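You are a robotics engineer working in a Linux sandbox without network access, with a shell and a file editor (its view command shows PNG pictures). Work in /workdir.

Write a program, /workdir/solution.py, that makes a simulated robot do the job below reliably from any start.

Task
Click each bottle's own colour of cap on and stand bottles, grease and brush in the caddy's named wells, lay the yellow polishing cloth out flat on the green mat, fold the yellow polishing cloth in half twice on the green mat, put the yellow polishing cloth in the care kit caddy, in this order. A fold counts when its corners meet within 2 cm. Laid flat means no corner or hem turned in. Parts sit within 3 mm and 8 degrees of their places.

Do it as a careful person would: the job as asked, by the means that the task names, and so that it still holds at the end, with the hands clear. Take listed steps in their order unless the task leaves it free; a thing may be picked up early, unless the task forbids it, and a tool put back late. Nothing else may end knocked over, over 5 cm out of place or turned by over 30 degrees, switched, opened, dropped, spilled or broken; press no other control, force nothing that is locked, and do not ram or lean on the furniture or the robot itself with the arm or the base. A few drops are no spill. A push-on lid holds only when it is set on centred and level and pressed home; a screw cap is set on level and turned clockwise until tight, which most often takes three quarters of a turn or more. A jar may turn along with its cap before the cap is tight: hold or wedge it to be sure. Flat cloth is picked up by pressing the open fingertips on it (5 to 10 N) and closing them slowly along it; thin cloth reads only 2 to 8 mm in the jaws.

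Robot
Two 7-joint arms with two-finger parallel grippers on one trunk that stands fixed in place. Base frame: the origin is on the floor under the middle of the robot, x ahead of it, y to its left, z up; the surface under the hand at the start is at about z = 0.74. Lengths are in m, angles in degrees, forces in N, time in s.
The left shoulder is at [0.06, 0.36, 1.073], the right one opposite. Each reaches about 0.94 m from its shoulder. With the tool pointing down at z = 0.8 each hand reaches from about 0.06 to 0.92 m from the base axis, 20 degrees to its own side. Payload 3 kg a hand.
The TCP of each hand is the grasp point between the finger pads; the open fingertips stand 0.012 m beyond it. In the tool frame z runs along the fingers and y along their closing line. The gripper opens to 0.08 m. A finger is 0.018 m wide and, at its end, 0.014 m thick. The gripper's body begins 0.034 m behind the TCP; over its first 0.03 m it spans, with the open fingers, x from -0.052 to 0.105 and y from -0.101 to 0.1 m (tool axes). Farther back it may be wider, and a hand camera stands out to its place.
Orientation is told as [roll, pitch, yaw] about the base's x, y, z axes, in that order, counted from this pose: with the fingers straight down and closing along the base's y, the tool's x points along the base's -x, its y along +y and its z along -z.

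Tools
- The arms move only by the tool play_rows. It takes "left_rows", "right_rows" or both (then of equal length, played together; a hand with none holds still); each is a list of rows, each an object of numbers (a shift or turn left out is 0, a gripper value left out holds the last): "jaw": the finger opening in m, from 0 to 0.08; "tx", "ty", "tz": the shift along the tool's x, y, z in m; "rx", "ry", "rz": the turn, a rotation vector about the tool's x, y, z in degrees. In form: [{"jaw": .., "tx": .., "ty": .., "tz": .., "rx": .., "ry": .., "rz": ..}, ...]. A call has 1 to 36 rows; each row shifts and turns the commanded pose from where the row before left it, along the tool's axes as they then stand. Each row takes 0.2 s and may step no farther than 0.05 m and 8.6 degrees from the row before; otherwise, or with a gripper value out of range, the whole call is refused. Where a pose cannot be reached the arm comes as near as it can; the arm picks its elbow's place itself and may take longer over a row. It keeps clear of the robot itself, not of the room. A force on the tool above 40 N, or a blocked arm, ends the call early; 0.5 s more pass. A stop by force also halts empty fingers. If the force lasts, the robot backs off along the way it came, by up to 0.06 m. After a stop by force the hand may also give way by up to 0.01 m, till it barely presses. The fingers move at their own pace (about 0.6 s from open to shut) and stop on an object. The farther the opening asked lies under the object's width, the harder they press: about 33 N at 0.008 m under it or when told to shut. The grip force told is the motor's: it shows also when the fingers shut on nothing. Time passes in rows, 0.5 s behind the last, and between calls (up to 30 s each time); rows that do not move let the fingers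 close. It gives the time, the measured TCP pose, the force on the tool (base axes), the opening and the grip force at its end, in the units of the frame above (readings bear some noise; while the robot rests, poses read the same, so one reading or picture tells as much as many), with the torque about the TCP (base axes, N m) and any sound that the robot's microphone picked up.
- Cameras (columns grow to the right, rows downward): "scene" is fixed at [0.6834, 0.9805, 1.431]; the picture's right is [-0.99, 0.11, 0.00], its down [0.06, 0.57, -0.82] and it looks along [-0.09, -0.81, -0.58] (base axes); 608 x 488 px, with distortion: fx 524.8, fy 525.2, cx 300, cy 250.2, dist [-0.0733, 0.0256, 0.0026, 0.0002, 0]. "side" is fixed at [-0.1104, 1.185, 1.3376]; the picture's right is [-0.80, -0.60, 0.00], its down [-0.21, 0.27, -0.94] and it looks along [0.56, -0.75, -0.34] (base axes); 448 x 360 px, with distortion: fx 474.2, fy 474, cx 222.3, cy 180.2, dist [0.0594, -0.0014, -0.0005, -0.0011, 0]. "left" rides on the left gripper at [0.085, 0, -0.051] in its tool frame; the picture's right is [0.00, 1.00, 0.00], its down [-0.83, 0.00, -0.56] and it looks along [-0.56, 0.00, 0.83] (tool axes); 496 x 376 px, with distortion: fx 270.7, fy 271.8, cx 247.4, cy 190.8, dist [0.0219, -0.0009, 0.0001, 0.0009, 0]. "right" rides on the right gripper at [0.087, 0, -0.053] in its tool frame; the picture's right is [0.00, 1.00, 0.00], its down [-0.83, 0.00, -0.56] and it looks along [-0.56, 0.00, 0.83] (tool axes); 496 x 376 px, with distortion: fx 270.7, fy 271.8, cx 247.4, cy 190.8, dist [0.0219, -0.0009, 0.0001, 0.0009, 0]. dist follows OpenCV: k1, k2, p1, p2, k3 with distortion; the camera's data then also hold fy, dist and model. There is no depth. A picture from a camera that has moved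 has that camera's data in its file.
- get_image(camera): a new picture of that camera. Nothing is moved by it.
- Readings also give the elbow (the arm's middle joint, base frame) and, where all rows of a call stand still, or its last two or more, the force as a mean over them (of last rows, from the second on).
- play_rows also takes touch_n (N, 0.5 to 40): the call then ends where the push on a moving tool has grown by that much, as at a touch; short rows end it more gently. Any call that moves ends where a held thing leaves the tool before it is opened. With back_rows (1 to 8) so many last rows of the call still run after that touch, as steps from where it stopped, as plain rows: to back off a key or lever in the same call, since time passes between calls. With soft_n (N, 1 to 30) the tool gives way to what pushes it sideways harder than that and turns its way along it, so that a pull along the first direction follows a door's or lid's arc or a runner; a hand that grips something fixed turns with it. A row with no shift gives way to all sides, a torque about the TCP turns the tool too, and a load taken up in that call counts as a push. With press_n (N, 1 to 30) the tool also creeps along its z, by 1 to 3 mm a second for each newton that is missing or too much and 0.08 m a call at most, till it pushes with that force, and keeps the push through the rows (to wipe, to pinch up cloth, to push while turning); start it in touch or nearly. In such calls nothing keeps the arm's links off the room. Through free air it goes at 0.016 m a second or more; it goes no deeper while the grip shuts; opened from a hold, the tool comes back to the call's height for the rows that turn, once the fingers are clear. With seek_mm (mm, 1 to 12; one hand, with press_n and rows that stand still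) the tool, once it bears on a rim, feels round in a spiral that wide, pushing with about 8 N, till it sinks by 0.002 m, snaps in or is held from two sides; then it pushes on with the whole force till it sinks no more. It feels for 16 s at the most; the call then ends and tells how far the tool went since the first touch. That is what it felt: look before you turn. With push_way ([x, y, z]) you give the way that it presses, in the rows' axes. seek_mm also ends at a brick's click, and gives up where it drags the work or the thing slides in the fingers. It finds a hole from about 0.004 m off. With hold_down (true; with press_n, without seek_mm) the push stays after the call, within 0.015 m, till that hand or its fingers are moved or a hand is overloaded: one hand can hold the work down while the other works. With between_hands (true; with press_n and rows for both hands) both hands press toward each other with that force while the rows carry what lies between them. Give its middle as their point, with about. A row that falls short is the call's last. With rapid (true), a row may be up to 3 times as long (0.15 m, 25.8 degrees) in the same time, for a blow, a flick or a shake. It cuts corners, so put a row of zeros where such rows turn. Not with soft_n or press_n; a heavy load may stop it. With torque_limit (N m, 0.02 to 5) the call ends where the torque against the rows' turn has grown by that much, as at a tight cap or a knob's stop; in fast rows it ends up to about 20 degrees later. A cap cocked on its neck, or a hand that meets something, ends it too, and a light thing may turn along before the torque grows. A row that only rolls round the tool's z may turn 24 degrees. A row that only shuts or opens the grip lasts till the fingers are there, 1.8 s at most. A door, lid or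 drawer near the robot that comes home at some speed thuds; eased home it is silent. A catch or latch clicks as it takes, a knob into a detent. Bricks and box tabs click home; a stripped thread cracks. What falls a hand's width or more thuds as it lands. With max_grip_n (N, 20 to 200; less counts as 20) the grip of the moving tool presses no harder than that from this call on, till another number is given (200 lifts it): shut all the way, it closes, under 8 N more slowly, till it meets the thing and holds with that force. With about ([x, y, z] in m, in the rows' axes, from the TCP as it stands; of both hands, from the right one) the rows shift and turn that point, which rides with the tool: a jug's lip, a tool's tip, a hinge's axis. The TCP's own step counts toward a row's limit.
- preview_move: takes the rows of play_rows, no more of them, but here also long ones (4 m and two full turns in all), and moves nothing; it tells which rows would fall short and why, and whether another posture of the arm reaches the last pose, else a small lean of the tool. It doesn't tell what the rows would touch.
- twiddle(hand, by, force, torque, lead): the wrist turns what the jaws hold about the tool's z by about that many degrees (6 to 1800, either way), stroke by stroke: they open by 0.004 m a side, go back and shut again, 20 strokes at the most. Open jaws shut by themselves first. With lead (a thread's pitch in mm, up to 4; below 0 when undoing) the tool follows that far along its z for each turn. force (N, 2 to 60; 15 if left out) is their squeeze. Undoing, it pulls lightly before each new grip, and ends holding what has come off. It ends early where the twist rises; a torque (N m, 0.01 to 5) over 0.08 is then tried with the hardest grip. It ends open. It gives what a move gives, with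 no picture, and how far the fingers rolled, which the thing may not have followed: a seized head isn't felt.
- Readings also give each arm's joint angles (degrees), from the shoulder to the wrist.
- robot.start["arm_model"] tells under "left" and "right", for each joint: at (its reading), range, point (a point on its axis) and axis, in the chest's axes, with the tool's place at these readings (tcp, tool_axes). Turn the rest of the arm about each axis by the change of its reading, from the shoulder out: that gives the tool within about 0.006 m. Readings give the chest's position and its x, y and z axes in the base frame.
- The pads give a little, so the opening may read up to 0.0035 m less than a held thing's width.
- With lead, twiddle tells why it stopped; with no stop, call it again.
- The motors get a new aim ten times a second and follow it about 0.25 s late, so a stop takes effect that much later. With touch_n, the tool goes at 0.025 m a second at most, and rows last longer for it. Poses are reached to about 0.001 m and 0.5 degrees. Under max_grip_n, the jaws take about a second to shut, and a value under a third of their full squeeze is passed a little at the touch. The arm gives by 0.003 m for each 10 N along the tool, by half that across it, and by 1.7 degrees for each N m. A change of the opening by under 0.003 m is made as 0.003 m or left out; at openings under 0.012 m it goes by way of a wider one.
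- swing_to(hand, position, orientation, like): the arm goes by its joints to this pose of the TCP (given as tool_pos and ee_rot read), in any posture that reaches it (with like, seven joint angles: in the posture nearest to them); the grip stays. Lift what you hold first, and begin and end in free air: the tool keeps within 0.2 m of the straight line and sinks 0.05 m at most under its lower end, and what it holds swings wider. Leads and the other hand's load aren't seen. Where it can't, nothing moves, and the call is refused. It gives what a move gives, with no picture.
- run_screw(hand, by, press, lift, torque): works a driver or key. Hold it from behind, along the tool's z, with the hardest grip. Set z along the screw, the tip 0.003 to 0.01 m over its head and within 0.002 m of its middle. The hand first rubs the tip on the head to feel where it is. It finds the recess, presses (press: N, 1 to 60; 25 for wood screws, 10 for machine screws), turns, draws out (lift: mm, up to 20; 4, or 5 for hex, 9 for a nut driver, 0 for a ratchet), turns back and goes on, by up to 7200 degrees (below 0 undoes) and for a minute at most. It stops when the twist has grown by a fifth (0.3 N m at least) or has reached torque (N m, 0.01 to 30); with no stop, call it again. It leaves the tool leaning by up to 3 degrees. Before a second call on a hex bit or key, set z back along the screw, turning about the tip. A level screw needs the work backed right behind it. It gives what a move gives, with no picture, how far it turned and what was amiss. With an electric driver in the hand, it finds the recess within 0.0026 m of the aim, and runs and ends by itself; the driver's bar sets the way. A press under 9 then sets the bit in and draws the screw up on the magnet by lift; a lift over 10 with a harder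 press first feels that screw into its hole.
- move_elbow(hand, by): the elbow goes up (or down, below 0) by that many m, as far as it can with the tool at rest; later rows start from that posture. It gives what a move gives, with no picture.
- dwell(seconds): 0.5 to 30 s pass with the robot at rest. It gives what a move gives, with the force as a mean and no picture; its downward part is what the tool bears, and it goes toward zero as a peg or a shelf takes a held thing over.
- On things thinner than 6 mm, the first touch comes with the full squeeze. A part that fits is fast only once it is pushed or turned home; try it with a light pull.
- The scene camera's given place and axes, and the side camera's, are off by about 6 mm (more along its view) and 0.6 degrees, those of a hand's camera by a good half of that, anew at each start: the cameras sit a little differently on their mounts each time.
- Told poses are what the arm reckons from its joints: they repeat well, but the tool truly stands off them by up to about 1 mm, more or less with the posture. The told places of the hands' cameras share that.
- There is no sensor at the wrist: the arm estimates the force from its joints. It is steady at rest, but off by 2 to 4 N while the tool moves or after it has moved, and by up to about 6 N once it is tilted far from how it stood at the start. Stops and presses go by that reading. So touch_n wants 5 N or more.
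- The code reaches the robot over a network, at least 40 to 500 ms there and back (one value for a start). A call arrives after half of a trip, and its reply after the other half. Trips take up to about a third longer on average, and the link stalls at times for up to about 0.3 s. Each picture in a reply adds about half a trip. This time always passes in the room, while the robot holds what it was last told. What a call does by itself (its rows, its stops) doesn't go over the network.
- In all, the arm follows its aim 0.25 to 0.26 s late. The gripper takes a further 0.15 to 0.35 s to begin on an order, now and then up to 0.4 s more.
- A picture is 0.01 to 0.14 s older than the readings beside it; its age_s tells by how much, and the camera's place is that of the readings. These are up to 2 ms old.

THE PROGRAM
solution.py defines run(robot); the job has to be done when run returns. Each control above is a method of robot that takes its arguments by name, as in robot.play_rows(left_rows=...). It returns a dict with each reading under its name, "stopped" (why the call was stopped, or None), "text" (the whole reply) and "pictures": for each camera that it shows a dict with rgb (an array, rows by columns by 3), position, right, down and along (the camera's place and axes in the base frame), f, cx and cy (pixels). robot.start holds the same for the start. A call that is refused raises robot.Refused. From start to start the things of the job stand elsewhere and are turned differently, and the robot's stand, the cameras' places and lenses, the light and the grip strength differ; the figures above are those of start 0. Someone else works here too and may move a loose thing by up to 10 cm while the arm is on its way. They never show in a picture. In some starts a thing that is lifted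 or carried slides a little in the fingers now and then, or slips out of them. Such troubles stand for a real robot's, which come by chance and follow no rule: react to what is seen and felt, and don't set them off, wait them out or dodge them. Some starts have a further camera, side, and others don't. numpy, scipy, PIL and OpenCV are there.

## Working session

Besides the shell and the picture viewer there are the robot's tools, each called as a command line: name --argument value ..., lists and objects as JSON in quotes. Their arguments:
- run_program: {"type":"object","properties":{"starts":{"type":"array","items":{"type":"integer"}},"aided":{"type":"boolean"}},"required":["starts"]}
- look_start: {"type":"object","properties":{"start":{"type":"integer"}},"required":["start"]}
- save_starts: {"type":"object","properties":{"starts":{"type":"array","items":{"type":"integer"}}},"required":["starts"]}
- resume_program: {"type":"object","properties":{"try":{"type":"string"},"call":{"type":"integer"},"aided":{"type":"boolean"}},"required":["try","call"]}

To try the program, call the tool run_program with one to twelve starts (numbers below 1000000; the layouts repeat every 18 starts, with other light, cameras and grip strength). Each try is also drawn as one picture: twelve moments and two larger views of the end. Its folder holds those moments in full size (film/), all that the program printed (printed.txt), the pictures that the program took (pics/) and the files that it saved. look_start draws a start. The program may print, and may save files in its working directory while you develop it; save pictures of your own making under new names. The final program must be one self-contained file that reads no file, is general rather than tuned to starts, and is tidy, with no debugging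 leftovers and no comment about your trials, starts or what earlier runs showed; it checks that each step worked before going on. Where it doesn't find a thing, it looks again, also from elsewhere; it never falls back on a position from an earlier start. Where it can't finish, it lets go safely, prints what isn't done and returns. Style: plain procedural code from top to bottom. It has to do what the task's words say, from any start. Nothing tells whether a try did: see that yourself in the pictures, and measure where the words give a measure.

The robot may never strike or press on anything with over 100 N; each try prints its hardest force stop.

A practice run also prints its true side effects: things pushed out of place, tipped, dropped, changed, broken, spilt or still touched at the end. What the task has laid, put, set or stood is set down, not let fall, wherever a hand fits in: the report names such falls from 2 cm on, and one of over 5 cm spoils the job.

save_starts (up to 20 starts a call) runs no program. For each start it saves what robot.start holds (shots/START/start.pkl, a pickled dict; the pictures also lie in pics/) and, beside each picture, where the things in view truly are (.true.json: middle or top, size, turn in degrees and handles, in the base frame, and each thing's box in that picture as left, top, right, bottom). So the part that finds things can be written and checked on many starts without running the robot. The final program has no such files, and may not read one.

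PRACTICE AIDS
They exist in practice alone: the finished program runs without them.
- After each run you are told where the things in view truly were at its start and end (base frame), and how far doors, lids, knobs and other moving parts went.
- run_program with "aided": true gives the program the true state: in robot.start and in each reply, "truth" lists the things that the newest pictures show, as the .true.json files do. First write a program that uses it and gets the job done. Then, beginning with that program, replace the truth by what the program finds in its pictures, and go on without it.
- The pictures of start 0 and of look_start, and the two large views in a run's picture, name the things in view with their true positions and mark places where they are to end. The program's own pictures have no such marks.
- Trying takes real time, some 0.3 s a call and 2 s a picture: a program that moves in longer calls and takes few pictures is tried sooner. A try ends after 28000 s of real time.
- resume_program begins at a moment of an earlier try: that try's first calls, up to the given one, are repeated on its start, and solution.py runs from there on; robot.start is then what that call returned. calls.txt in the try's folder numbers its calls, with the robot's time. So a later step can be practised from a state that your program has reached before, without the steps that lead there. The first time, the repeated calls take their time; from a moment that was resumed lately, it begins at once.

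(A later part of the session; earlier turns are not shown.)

```bash
cd /workdir && grep -h "C| see.* gaps " runs/0*/out.txt | sed 's/^ *C| //' | cut -c1-120; grep -n "def \|^STANDS" dry.py; sed -n 1,60p dry.py | cut -c1-220
```

```text
see #0 t830 open 0.50 area 0.54 box 0.291x0.142 gaps [13, 268, 267, 271, 271, 11] corners q0.87:3@6 q0.85:0@4 q0.37:- q0
see #1 t849 open 0.49 area 0.53 box 0.290x0.140 gaps [13, 268, 269, 270, 271, 10] corners q0.16:- q0.75:3@8 q0.89:0@1 q0
see #11 t913 open 0.28 area 0.30 box 0.162x0.158 gaps [26, 54, 38, 31, 13, 18] corners q0.51:- q0.69:- q0.21:0@3 q0.22:2
see #0 t769 open 0.95 area 1.00 box 0.282x0.274 gaps [245, 366, 263, 272, 376, 270] corners q0.82:2@5 q0.55:1@7 q0.54:0@
see #9 t828 open 0.50 area 0.54 box 0.292x0.143 gaps [20, 263, 271, 275, 283, 9] corners q0.39:3@7 q0.13:0@4 q0.03:1@7 q
see #10 t847 open 0.50 area 0.54 box 0.294x0.141 gaps [20, 262, 269, 274, 281, 8] corners q0.32:- q0.28:3@8 q0.07:0@6 q0
see #1 t770 open 0.95 area 1.00 box 0.282x0.274 gaps [245, 366, 263, 272, 376, 270] corners q0.85:2@5 q0.58:1@6 q0.59:0@
see #10 t829 open 0.50 area 0.54 box 0.290x0.141 gaps [12, 269, 271, 272, 274, 7] corners q0.81:3@4 q0.69:0@4 q0.35:- q0
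see #11 t847 open 0.49 area 0.53 box 0.291x0.139 gaps [11, 267, 269, 271, 274, 8] corners q0.31:- q0.69:3@6 q0.71:0@1 q0
see #21 t910 open 0.28 area 0.29 box 0.175x0.146 gaps [51, 67, 168, 18, 157, 164] corners q0.48:0@6 q0.32:2@4 q0.35:- q0
see #24 t943 open 0.25 area 0.27 box 0.158x0.157 gaps [26, 56, 164, 33, 148, 153] corners q0.71:0@5 q0.60:2@9 q0.31:- q0
see #0 t830 open 0.50 area 0.54 box 0.290x0.140 gaps [12, 269, 271, 272, 274, 7] corners q0.95:3@5 q0.72:0@4 q0.42:- q0.
see #4 t839 open 0.50 area 0.53 box 0.290x0.140 gaps [12, 269, 271, 272, 274, 7] corners q0.87:3@4 q0.72:0@4 q0.56:- q0.
see #5 t868 open 0.50 area 0.54 box 0.287x0.141 gaps [10, 269, 271, 273, 275, 7] corners q0.87:3@4 q0.66:0@4 q0.23:- q0.
see #0 t848 open 0.49 area 0.53 box 0.291x0.139 gaps [11, 267, 269, 271, 274, 8] corners q0.42:- q0.89:3@6 q0.71:0@1 q0.
see #0 t848 open 0.49 area 0.53 box 0.290x0.139 gaps [11, 267, 269, 271, 274, 8] corners q0.43:- q0.75:3@6 q0.58:0@1 q0.
see #0 t848 open 0.49 area 0.53 box 0.290x0.139 gaps [11, 267, 269, 271, 274, 8] corners q0.43:- q0.75:3@6 q0.58:0@1 q0.
see #10 t915 open 0.27 area 0.28 box 0.157x0.145 gaps [63, 41, 42, 44, 42, 6] corners q0.69:0@4 q0.29:- q0.57:-
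see #0 t848 open 0.49 area 0.53 box 0.290x0.139 gaps [11, 267, 269, 271, 274, 8] corners q0.43:- q0.75:3@6 q0.58:0@1 q0.
see #9 t914 open 0.27 area 0.28 box 0.157x0.144 gaps [14, 16, 15, 12, 17, 25] corners q0.49:- q0.57:2@4 q0.36:- q0.46:-
see #4 t905 open 0.26 area 0.28 box 0.157x0.146 gaps [12, 19, 12, 16, 17, 18] corners q0.80:- q0.56:- q0.35:2@7 q0.53:-
see #1 t910 open 0.26 area 0.28 box 0.156x0.146 gaps [12, 19, 12, 16, 17, 18] corners q0.86:- q0.55:- q0.32:2@8 q0.59:-
see #4 t940 open 0.25 area 0.28 box 0.158x0.147 gaps [11, 17, 12, 7, 23, 29] corners q0.61:- q0.36:2@5 q0.54:- q0.56:-
see #0 t906 open 0.26 area 0.28 box 0.156x0.146 gaps [12, 19, 12, 16, 17, 18] corners q0.86:- q0.49:- q0.45:2@7 q0.60:-
see #5 t921 open 0.26 area 0.28 box 0.158x0.145 gaps [13, 16, 8, 12, 15, 21] corners q0.86:- q0.45:- q0.40:2@6 q0.57:-
see #2 t910 open 0.26 area 0.28 box 0.156x0.146 gaps [12, 19, 12, 16, 17, 18] corners q0.74:- q0.51:- q0.47:2@7 q0.63:-
see #6 t944 open 0.23 area 0.27 box 0.169x0.168 gaps [40, 101, 119, 134, 155, 22] corners q0.43:- q0.63:- q0.08:1@2 q0.3
see #1 t910 open 0.26 area 0.28 box 0.157x0.146 gaps [12, 19, 12, 16, 17, 18] corners q0.86:- q0.41:- q0.37:2@8 q0.68:-
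see #5 t943 open 0.22 area 0.24 box 0.149x0.147 gaps [119, 131, 122, 12, 23, 26] corners q0.69:- q0.11:- q0.37:- q0.00:3
see #1 t910 open 0.26 area 0.28 box 0.156x0.146 gaps [12, 19, 12, 16, 17, 18] corners q0.85:- q0.49:- q0.47:2@7 q0.71:-
see #5 t941 open 0.25 area 0.29 box 0.159x0.159 gaps [3, 24, 10, 25, 13, 21] corners q0.20:2@4 q0.30:- q0.66:-
see #1 t910 open 0.26 area 0.28 box 0.156x0.146 gaps [12, 19, 12, 16, 17, 18] corners q0.84:- q0.44:- q0.39:2@7 q0.68:-
see #3 t927 open 0.27 area 0.28 box 0.153x0.145 gaps [13, 13, 16, 12, 20, 19] corners q0.70:- q0.49:2@7 q0.66:- q0.85:-
see #9 t954 open 0.24 area 0.26 box 0.151x0.146 gaps [13, 6, 25, 8, 30, 25] corners q0.62:0@2 q0.75:- q0.65:- q0.19:-
see #31 t200 open 0.29 area 0.29 box 0.232x0.143 gaps [94, 71, 137, 137, 229, 149] corners q0.22:3@4 q0.69:1@17 q0.92:-
see #34 t237 open 0.47 area 0.48 box 0.332x0.148 gaps [202, 308, 171, 142, 35, 174] corners q0.28:- q0.84:0@1 q0.13:- q0
see #37 t270 open 0.39 area 0.24 box 0.174x0.170 gaps [173, 299, 159, 191, 48, 161] corners q0.73:0@1 q0.38:- q0.27:-
see #41 t309 open 0.43 area 0.39 box 0.282x0.158 gaps [223, 305, 202, 180, 37, 157] corners q0.96:0@1 q0.11:- q0.17:- q0
see #45 t347 open 0.40 area 0.37 box 0.254x0.156 gaps [148, 231, 201, 183, 60, 161] corners q0.74:- q0.17:-
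see #49 t384 open 0.31 area 0.27 box 0.232x0.117 gaps [69, 234, 117, 178, 52, 159] corners q0.28:- q0.52:- q0.13:- q0.11
see #53 t423 open 0.32 area 0.27 box 0.261x0.125 gaps [122, 261, 172, 176, 50, 157] corners q0.19:0@17 q0.13:-
see #57 t460 open 0.31 area 0.27 box 0.248x0.120 gaps [89, 256, 139, 177, 54, 156] corners q0.30:- q0.23:0@14 q0.12:- q0
see #61 t499 open 0.33 area 0.28 box 0.279x0.126 gaps [179, 294, 185, 192, 34, 158] corners q0.02:0@7 q0.12:-
see #65 t536 open 0.31 area 0.26 box 0.267x0.120 gaps [162, 291, 177, 176, 30, 147] corners q0.00:0@4 q0.10:-
see #69 t587 open 0.31 area 0.31 box 0.322x0.117 gaps [159, 277, 167, 166, 34, 136] corners q0.00:0@3 q0.14:- q0.29:- q0
see #72 t624 open 0.30 area 0.10 box 0.153x0.107 gaps [121, 243, 103, 160, 41, 148] corners q0.43:1@4 q0.34:- q0.05:0@5 
see #74 t636 open 0.33 area 0.33 box 0.286x0.129 gaps [124, 270, 108, 184, 41, 171] corners q0.47:1@6 q0.64:- q0.04:0@4 
see #77 t671 open 0.29 area 0.19 box 0.185x0.117 gaps [163, 307, 140, 168, 45, 170] corners q0.26:1@6 q0.71:- q0.10:0@3
see #81 t714 open 0.59 area 0.57 box 0.274x0.217 gaps [247, 312, 177, 207, 117, 149] corners q0.42:0@6 q0.20:-
see #85 t751 open 0.41 area 0.40 box 0.300x0.143 gaps [172, 319, 208, 205, 45, 164] corners q0.79:0@16 q0.13:- q0.13:- q
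see #32 t267 open 0.28 area 0.28 box 0.207x0.147 gaps [98, 70, 128, 162, 225, 83] corners q0.23:- q0.12:- q0.50:1@14 q0.
see #35 t306 open 0.34 area 0.29 box 0.230x0.131 gaps [70, 239, 187, 222, 155, 95] corners q0.17:- q0.00:0@6 q0.70:1@1 q
see #38 t360 open 0.34 area 0.36 box 0.277x0.146 gaps [194, 79, 48, 181, 240, 96] corners q0.16:- q0.87:- q0.06:2@3 q0.3
see #41 t396 open 0.41 area 0.42 box 0.343x0.136 gaps [137, 340, 204, 220, 77, 144] corners q0.45:2@5 q0.24:3@6 q0.29:- 
see #44 t440 open 0.40 area 0.42 box 0.341x0.157 gaps [186, 334, 249, 150, 156, 183] corners q0.59:0@4 q0.42:1@9 q0.15:2
see #48 t476 open 0.40 area 0.41 box 0.344x0.156 gaps [190, 338, 246, 153, 156, 180] corners q0.12:0@4 q0.72:1@11 q0.20:
see #51 t522 open 0.63 area 0.65 box 0.265x0.248 gaps [200, 183, 259, 67, 305, 241] corners q0.13:- q0.90:0@2 q0.52:1@16
see #54 t558 open 0.41 area 0.43 box 0.269x0.176 gaps [238, 260, 169, 84, 144, 112] corners q0.53:0@2 q0.88:1@2 q0.77:- 
see #59 t611 open 0.95 area 1.00 box 0.282x0.273 gaps [260, 383, 246, 256, 332, 252] corners q0.31:0@4 q0.71:1@6 q0.63:2
see #62 t653 open 0.54 area 0.57 box 0.312x0.174 gaps [227, 15, 88, 215, 299, 93] corners q0.19:- q0.19:- q0.69:- q0.27:
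see #65 t700 open 0.43 area 0.45 box 0.299x0.154 gaps [227, 271, 113, 109, 132, 162] corners q0.79:- q0.77:2@3 q0.66:- q
see #70 t759 open 0.65 area 0.69 box 0.270x0.219 gaps [256, 298, 124, 184, 256, 216] corners q0.19:- q0.27:- q0.69:2@2 q
see #75 t810 open 0.88 area 0.93 box 0.277x0.273 gaps [260, 376, 243, 245, 297, 213] corners q0.83:0@1 q0.20:1@14 q0.65:
see #31 t198 open 0.27 area 0.28 box 0.216x0.134 gaps [103, 69, 134, 97, 234, 184] corners q0.13:3@5 q0.18:- q0.67:1@5 q
see #34 t233 open 0.31 area 0.22 box 0.185x0.143 gaps [157, 262, 166, 168, 141, 123] corners q0.38:- q0.04:0@4 q0.79:1@1
see #38 t289 open 0.61 area 0.64 box 0.280x0.240 gaps [137, 304, 275, 207, 142, 225] corners q0.52:- q0.83:0@4 q0.92:3@2
see #41 t332 open 0.75 area 0.79 box 0.273x0.267 gaps [265, 164, 229, 221, 353, 132] corners q0.69:1@3 q0.21:0@1 q0.29:3
see #44 t373 open 0.59 area 0.61 box 0.261x0.233 gaps [190, 30, 136, 163, 326, 164] corners q0.40:3@5 q0.22:- q0.59:1@4 
see #50 t425 open 0.78 area 0.80 box 0.274x0.272 gaps [254, 227, 108, 268, 360, 263] corners q0.10:2@2 q0.72:1@6 q0.73:-
see #53 t461 open 0.26 area 0.17 box 0.160x0.126 gaps [201, 158, 71, 61, 165, 110] corners q0.23:- q0.68:- q0.52:1@5
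see #57 t516 open 0.46 area 0.50 box 0.265x0.159 gaps [254, 261, 49, 56, 245, 242] corners q0.48:- q0.04:1@3 q0.20:3@3 q
see #60 t548 open 0.25 area 0.12 box 0.129x0.096 gaps [152, 165, 39, 124, 119, 130] corners q0.59:- q0.75:- q0.02:2@6
see #65 t595 open 0.35 area 0.36 box 0.294x0.152 gaps [164, 274, 107, 116, 60, 169] corners q0.01:0@1 q0.35:2@7 q0.43:- 
see #71 t647 open 0.35 area 0.36 box 0.303x0.151 gaps [175, 287, 118, 122, 57, 173] corners q0.04:0@4 q0.39:2@7 q0.28:- 
see #74 t680 open 0.23 area 0.14 box 0.135x0.132 gaps [183, 205, 90, 68, 127, 127] corners q0.40:- q0.82:2@4
see #32 t194 open 0.30 area 0.30 box 0.226x0.145 gaps [100, 58, 138, 128, 235, 151] corners q0.80:3@4 q0.13:- q0.26:1@3 
see #35 t228 open 0.23 area 0.27 box 0.230x0.131 gaps [82, 161, 49, 163, 51, 169] corners q0.34:- q0.19:- q0.18:- q0.24:
see #36 t262 open 0.25 area 0.25 box 0.230x0.120 gaps [106, 211, 102, 115, 64, 118] corners q0.28:- q0.68:- q0.33:0@15 q
see #39 t289 open 0.27 area 0.27 box 0.248x0.118 gaps [107, 225, 98, 129, 67, 135] corners q0.60:2@1 q0.53:- q0.45:0@13 
see #44 t338 open 0.51 area 0.54 box 0.322x0.193 gaps [157, 303, 97, 228, 65, 266] corners q0.37:- q0.61:- q0.16:- q0.11
see #47 t381 open 0.47 area 0.48 box 0.305x0.184 gaps [206, 323, 261, 147, 68, 81] corners q0.21:- q0.18:3@2 q0.09:2@7 q
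see #35 t252 open 0.23 area 0.22 box 0.228x0.102 gaps [90, 86, 161, 137, 236, 106] corners q0.71:- q0.61:3@4 q0.54:- q0.
see #39 t274 open 0.23 area 0.22 box 0.229x0.100 gaps [90, 86, 161, 137, 236, 106] corners q0.70:3@4 q0.45:- q0.14:- q0.
see #44 t313 open 0.26 area 0.25 box 0.242x0.109 gaps [84, 77, 165, 143, 233, 98] corners q0.22:- q0.56:3@3 q0.14:- q0.6
see #47 t348 open 0.29 area 0.18 box 0.153x0.140 gaps [129, 61, 78, 138, 199, 75] corners q0.90:-
see #51 t394 open 0.48 area 0.44 box 0.221x0.186 gaps [237, 207, 174, 147, 232, 101] corners q0.70:- q0.54:- q0.90:0@1
see #56 t444 open 0.55 area 0.58 box 0.254x0.228 gaps [234, 249, 216, 109, 192, 106] corners q0.43:- q0.22:0@4 q0.49:- q
see #31 t229 open 0.27 area 0.27 box 0.220x0.127 gaps [98, 25, 127, 111, 222, 126] corners q0.92:3@2 q0.13:- q0.54:1@8 q
see #0 t769 open 0.95 area 1.00 box 0.281x0.274 gaps [245, 366, 263, 272, 376, 270] corners q0.82:2@5 q0.67:1@6 q0.68:0@
see #5 t817 open 0.99 area 1.05 box 0.283x0.281 gaps [274, 389, 268, 272, 380, 273] corners q0.79:2@5 q0.90:1@3 q0.37:0@
see #11 t866 open 0.94 area 1.00 box 0.280x0.269 gaps [262, 375, 258, 275, 358, 243] corners q0.52:- q0.86:0@6 q0.89:1@2
see #0 t268 open 0.28 area 0.28 box 0.207x0.147 gaps [98, 70, 128, 162, 225, 83] corners q0.32:- q0.11:- q0.46:1@14 q0.7
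see #0 t268 open 0.28 area 0.28 box 0.207x0.147 gaps [98, 70, 128, 162, 225, 83] corners q0.30:- q0.13:- q0.43:1@13 q0.7
see #4 t309 open 0.54 area 0.45 box 0.230x0.190 gaps [241, 84, 88, 203, 329, 159] corners q0.56:- q0.94:3@2 q0.68:-
see #6 t340 open 0.53 area 0.44 box 0.209x0.199 gaps [205, 62, 94, 160, 287, 128] corners q0.74:- q0.71:3@1 q0.38:-
see #8 t368 open 0.46 area 0.37 box 0.193x0.189 gaps [205, 27, 88, 181, 290, 114] corners q0.36:- q0.96:3@1 q0.56:-
see #10 t399 open 0.46 area 0.44 box 0.225x0.183 gaps [247, 54, 80, 195, 311, 131] corners q0.57:- q0.82:3@2 q0.54:-
see #64 t484 open 0.52 area 0.53 284x143 gaps [4, 268, 268, 271, 271, 20]
see #65 t508 open 0.51 area 0.53 284x142 gaps [5, 267, 267, 271, 271, 20]
see #73 t559 open 0.28 area 0.29 168x143 gaps [4, 180, 18, 184, 21, 168]
see #77 t598 open 0.24 area 0.27 172x152 gaps [21, 141, 18, 152, 32, 148]
see #12 t492 open 0.50 area 0.54 288x143 gaps [10, 275, 277, 272, 274, 8]
see #13 t513 open 0.51 area 0.54 286x143 gaps [10, 274, 277, 271, 275, 7]
see #24 t566 open 0.29 area 0.31 173x169 gaps [77, 64, 2, 18, 77, 64]
see #13 t494 open 0.52 area 0.55 292x147 gaps [24, 290, 276, 272, 257, 31]
see #14 t514 open 0.52 area 0.55 294x148 gaps [24, 291, 278, 273, 258, 31]
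see #17 t535 open 0.52 area 0.55 293x148 gaps [25, 292, 278, 272, 257, 32]
see #0 t515 open 0.51 area 0.54 286x143 gaps [10, 274, 277, 271, 275, 7]
see #0 t515 open 0.51 area 0.54 286x143 gaps [10, 274, 277, 271, 275, 7]
see #33 t755 open 0.49 area 0.52 285x158 gaps [43, 244, 269, 205, 233, 36]
see #0 t515 open 0.51 area 0.54 286x143 gaps [10, 274, 277, 271, 275, 7]
see #13 t568 open 0.30 area 0.32 169x168 gaps [61, 48, 7, 18, 65, 50]
see #0 t515 open 0.51 area 0.54 286x143 gaps [10, 274, 277, 271, 275, 7]
see #13 t569 open 0.27 area 0.28 148x147 gaps [10, 33, 9, 26, 13, 29]
see #0 t515 open 0.51 area 0.54 286x143 gaps [10, 274, 277, 271, 275, 7]
see #13 t571 open 0.26 area 0.27 148x139 gaps [9, 27, 11, 31, 18, 25]
see #18 t611 open 0.25 area 0.29 149x147 gaps [8, 36, 19, 39, 24, 31]
see #0 t515 open 0.51 area 0.54 286x143 gaps [10, 274, 277, 271, 275, 7]
see #13 t575 open 0.28 area 0.29 151x147 gaps [20, 8, 7, 16, 26, 12]
see #0 t515 open 0.51 area 0.54 286x143 gaps [10, 274, 277, 271, 275, 7]
see #31 t605 open 0.27 area 0.29 150x145 gaps [13, 20, 3, 14, 14, 19]
see #0 t515 open 0.51 area 0.54 286x143 gaps [10, 274, 277, 271, 275, 7]
see #16 t583 open 0.28 area 0.29 150x149 gaps [5, 20, 5, 16, 8, 21]
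see #0 t515 open 0.51 area 0.54 286x143 gaps [10, 274, 277, 271, 275, 7]
see #16 t578 open 0.28 area 0.29 154x150 gaps [43, 22, 4, 49, 46, 20]
see #12 t517 open 0.49 area 0.54 283x145 gaps [5, 278, 279, 278, 279, 5]
see #20 t566 open 0.27 area 0.28 147x146 gaps [9, 9, 9, 5, 9, 7]
see #6 t492 open 0.51 area 0.54 281x144 gaps [6, 277, 277, 276, 277, 4]
see #9 t538 open 0.28 area 0.28 152x148 gaps [18, 17, 11, 6, 9, 6]
see #13 t572 open 0.24 area 0.26 156x136 gaps [22, 22, 21, 4, 5, 3]
see #0 t494 open 0.51 area 0.54 281x144 gaps [6, 277, 277, 276, 277, 4]
see #58 t517 open 0.50 area 0.53 281x144 gaps [2, 13]
see #93 t927 open 0.51 area 0.54 280x144 gaps [4, 8]
see #51 t518 open 0.51 area 0.53 282x144 gaps [3, 5]
see #71 t753 open 0.52 area 0.54 281x143 gaps [5, 5]
4:def setup(s):
17:def fake_move(paths,step=0.04,turn=7.0,jaw=None,rest=0,**o):
35:def show(h): p=aims[h]; return '%s(%.3f,%.3f,%.3f y%.0f l%.0f)'%(h[0],*bench_coords(p),p[2],p[3]-world['mat_yaw'],np.linalg.norm(p[4:]))
36:def polygon(uv):
42:STANDS={'A':4,'B':1,'C':7,'D':8,'E':13}
44:def fake_call(control,**a):
50:def arm(): G.update(call=fake_call,measured_pose=lambda h:aims[h],search=lambda *a:None)
# kinematic dry run
from off import *
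G=load(*all_parts()); globals().update(G)
def setup(s):
    st=pickle.load(open(f'shots/{s}/start.pkl','rb')); readings.update(st); world.clear(); T=start_truth(s)+start_truth(s+18)
    world.update(shoulders={hand: np.array(st['arm_model'][hand]['point'][0]) for hand in HANDS},parts={}, held={}, pinched=set(), leading=[], spines=[], **{'by hem':False,'strokes':0,'misses':0}, capped={'oil':1,'wash':
    G['measured_pose']=measured_pose; G['measured']=measured; G['width']=width; aims.update({hand: measured_pose(hand) for hand in HANDS}); mounts.clear(); G['hiding']=hiding
    class R: start=st
    G['robot']=R; find_bench()
    for c in('left','right'): note_heaps(prepared(st['pictures'][c],c))
    t=[t for t in T if t['name']=='care kit caddy' and 'centre' in t][0]; world['caddy']=np.r_[t['centre'][:2],t['yaw']+180]
    t=[t for t in T if t['name']=='green mat'][0]; world['mat']=np.array(t['top'][:2]); world['mat_yaw']=t['yaw']-90
    for n in WELLS: world['parts'][n]=well_place(n)
    world['heaps']['yellow'][:]=0
    G.update(measured=lambda h:(aims[h][:3],tool_axes(aims[h])),width=lambda h:0.0035,hiding=lambda v,*a:v); return T
STRETCH=[0.24]; VERB=[0]
def fake_move(paths,step=0.04,turn=7.0,jaw=None,rest=0,**o):
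    import traceback
    pts=clutter('yellow','orange'); now=dict(aims); worst=[1,1,0]
    if o.get('touch_n')==5 and len(world['pinched'])==2 and len(paths)==1:
        h=list(paths)[0]; g=paths[h][-1]; p=aims[OTHER[h]][:2]+STRETCH[0]*unit((g-aims[OTHER[h]])[:2]); paths={h:[make_pose(at_height(p,g[2]),g[3],g[4:])]}
    elif o.get('touch_n')==5:
        paths={h:[make_pose(at_height(p[-1],max(p[-1][2],0.756)),p[-1][3],p[-1][4:])] for h,p in paths.items()}
    for wp in zip(*paths.values()):
        for f in np.linspace(0,1,8)[1:]:
            P=dict(now); P.update({h:now[h]+f*(g-now[h]) for h,g in zip(paths,wp)})
            worst[0]=min(worst[0],arms_gap(P))
            for h in paths:
                worst[1]=min(worst[1],room_gap(P[h],0.03,pts),1 if wrist_clears(h,P[h],pts) else -1)
                worst[2]=max(worst[2],np.linalg.norm(wrist_of(h,P[h][:3],tool_axes(P[h]))-shoulder(h))-REACH)
        now.update(zip(paths,wp))
    aims.update(now); who=[f.name for f in traceback.extract_stack()[-5:-1] if f.name not in('move','<module>')]
    if worst[0]<0.012 or worst[1]<0.002 or worst[2]>0.006 or VERB[0]: print('    ',who[-2:],list(paths),'arms %.3f room %.3f over %.3f'%tuple(worst), *( [show(h) for h in paths] ))
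    return 'touch_n' in o
def show(h): p=aims[h]; return '%s(%.3f,%.3f,%.3f y%.0f l%.0f)'%(h[0],*bench_coords(p),p[2],p[3]-world['mat_yaw'],np.linalg.norm(p[4:]))
def polygon(uv):
    P=np.array([bench_point(*p)[:2] for p in uv]); out=np.concatenate([np.linspace(a,b,max(2,round(distance(a,b)/0.002)),endpoint=False) for a,b in zip(P,np.roll(P,-1,0))])
    return {'outline':out,'whole':True,'area':cv2.contourArea(P.astype(np.float32)),'corners':find_corners(out,np.ones(len(out),bool)),'middle':P.mean(0)}
CL=[None]
G.update(move_hands=fake_move,set_jaws=lambda *a,**k:None,width=lambda h:0.002,raise_elbow=lambda h:None,look=lambda h:{'at':aims[h][:3]},spot_again=lambda v,c,e:c['at'],find_cloth=lambda v:CL[0],note_heaps=lambda v:None
         miss=lambda h,p:np.abs(aims[h]-p).max(),measured=lambda h:(aims[h][:3],tool_axes(aims[h])))
STANDS={'A':4,'B':1,'C':7,'D':8,'E':13}

def fake_call(control,**a):
    if a.get('press_n'):
        for h in HANDS:
            if h+'_rows' in a: aims[h]=shifted(aims[h],*0.01*tool_axes(aims[h])[:,2])
    return {'stopped':None}
_mp=G['measured_pose']
def arm(): G.update(call=fake_call,measured_pose=lambda h:aims[h],search=lambda *a:None)
```

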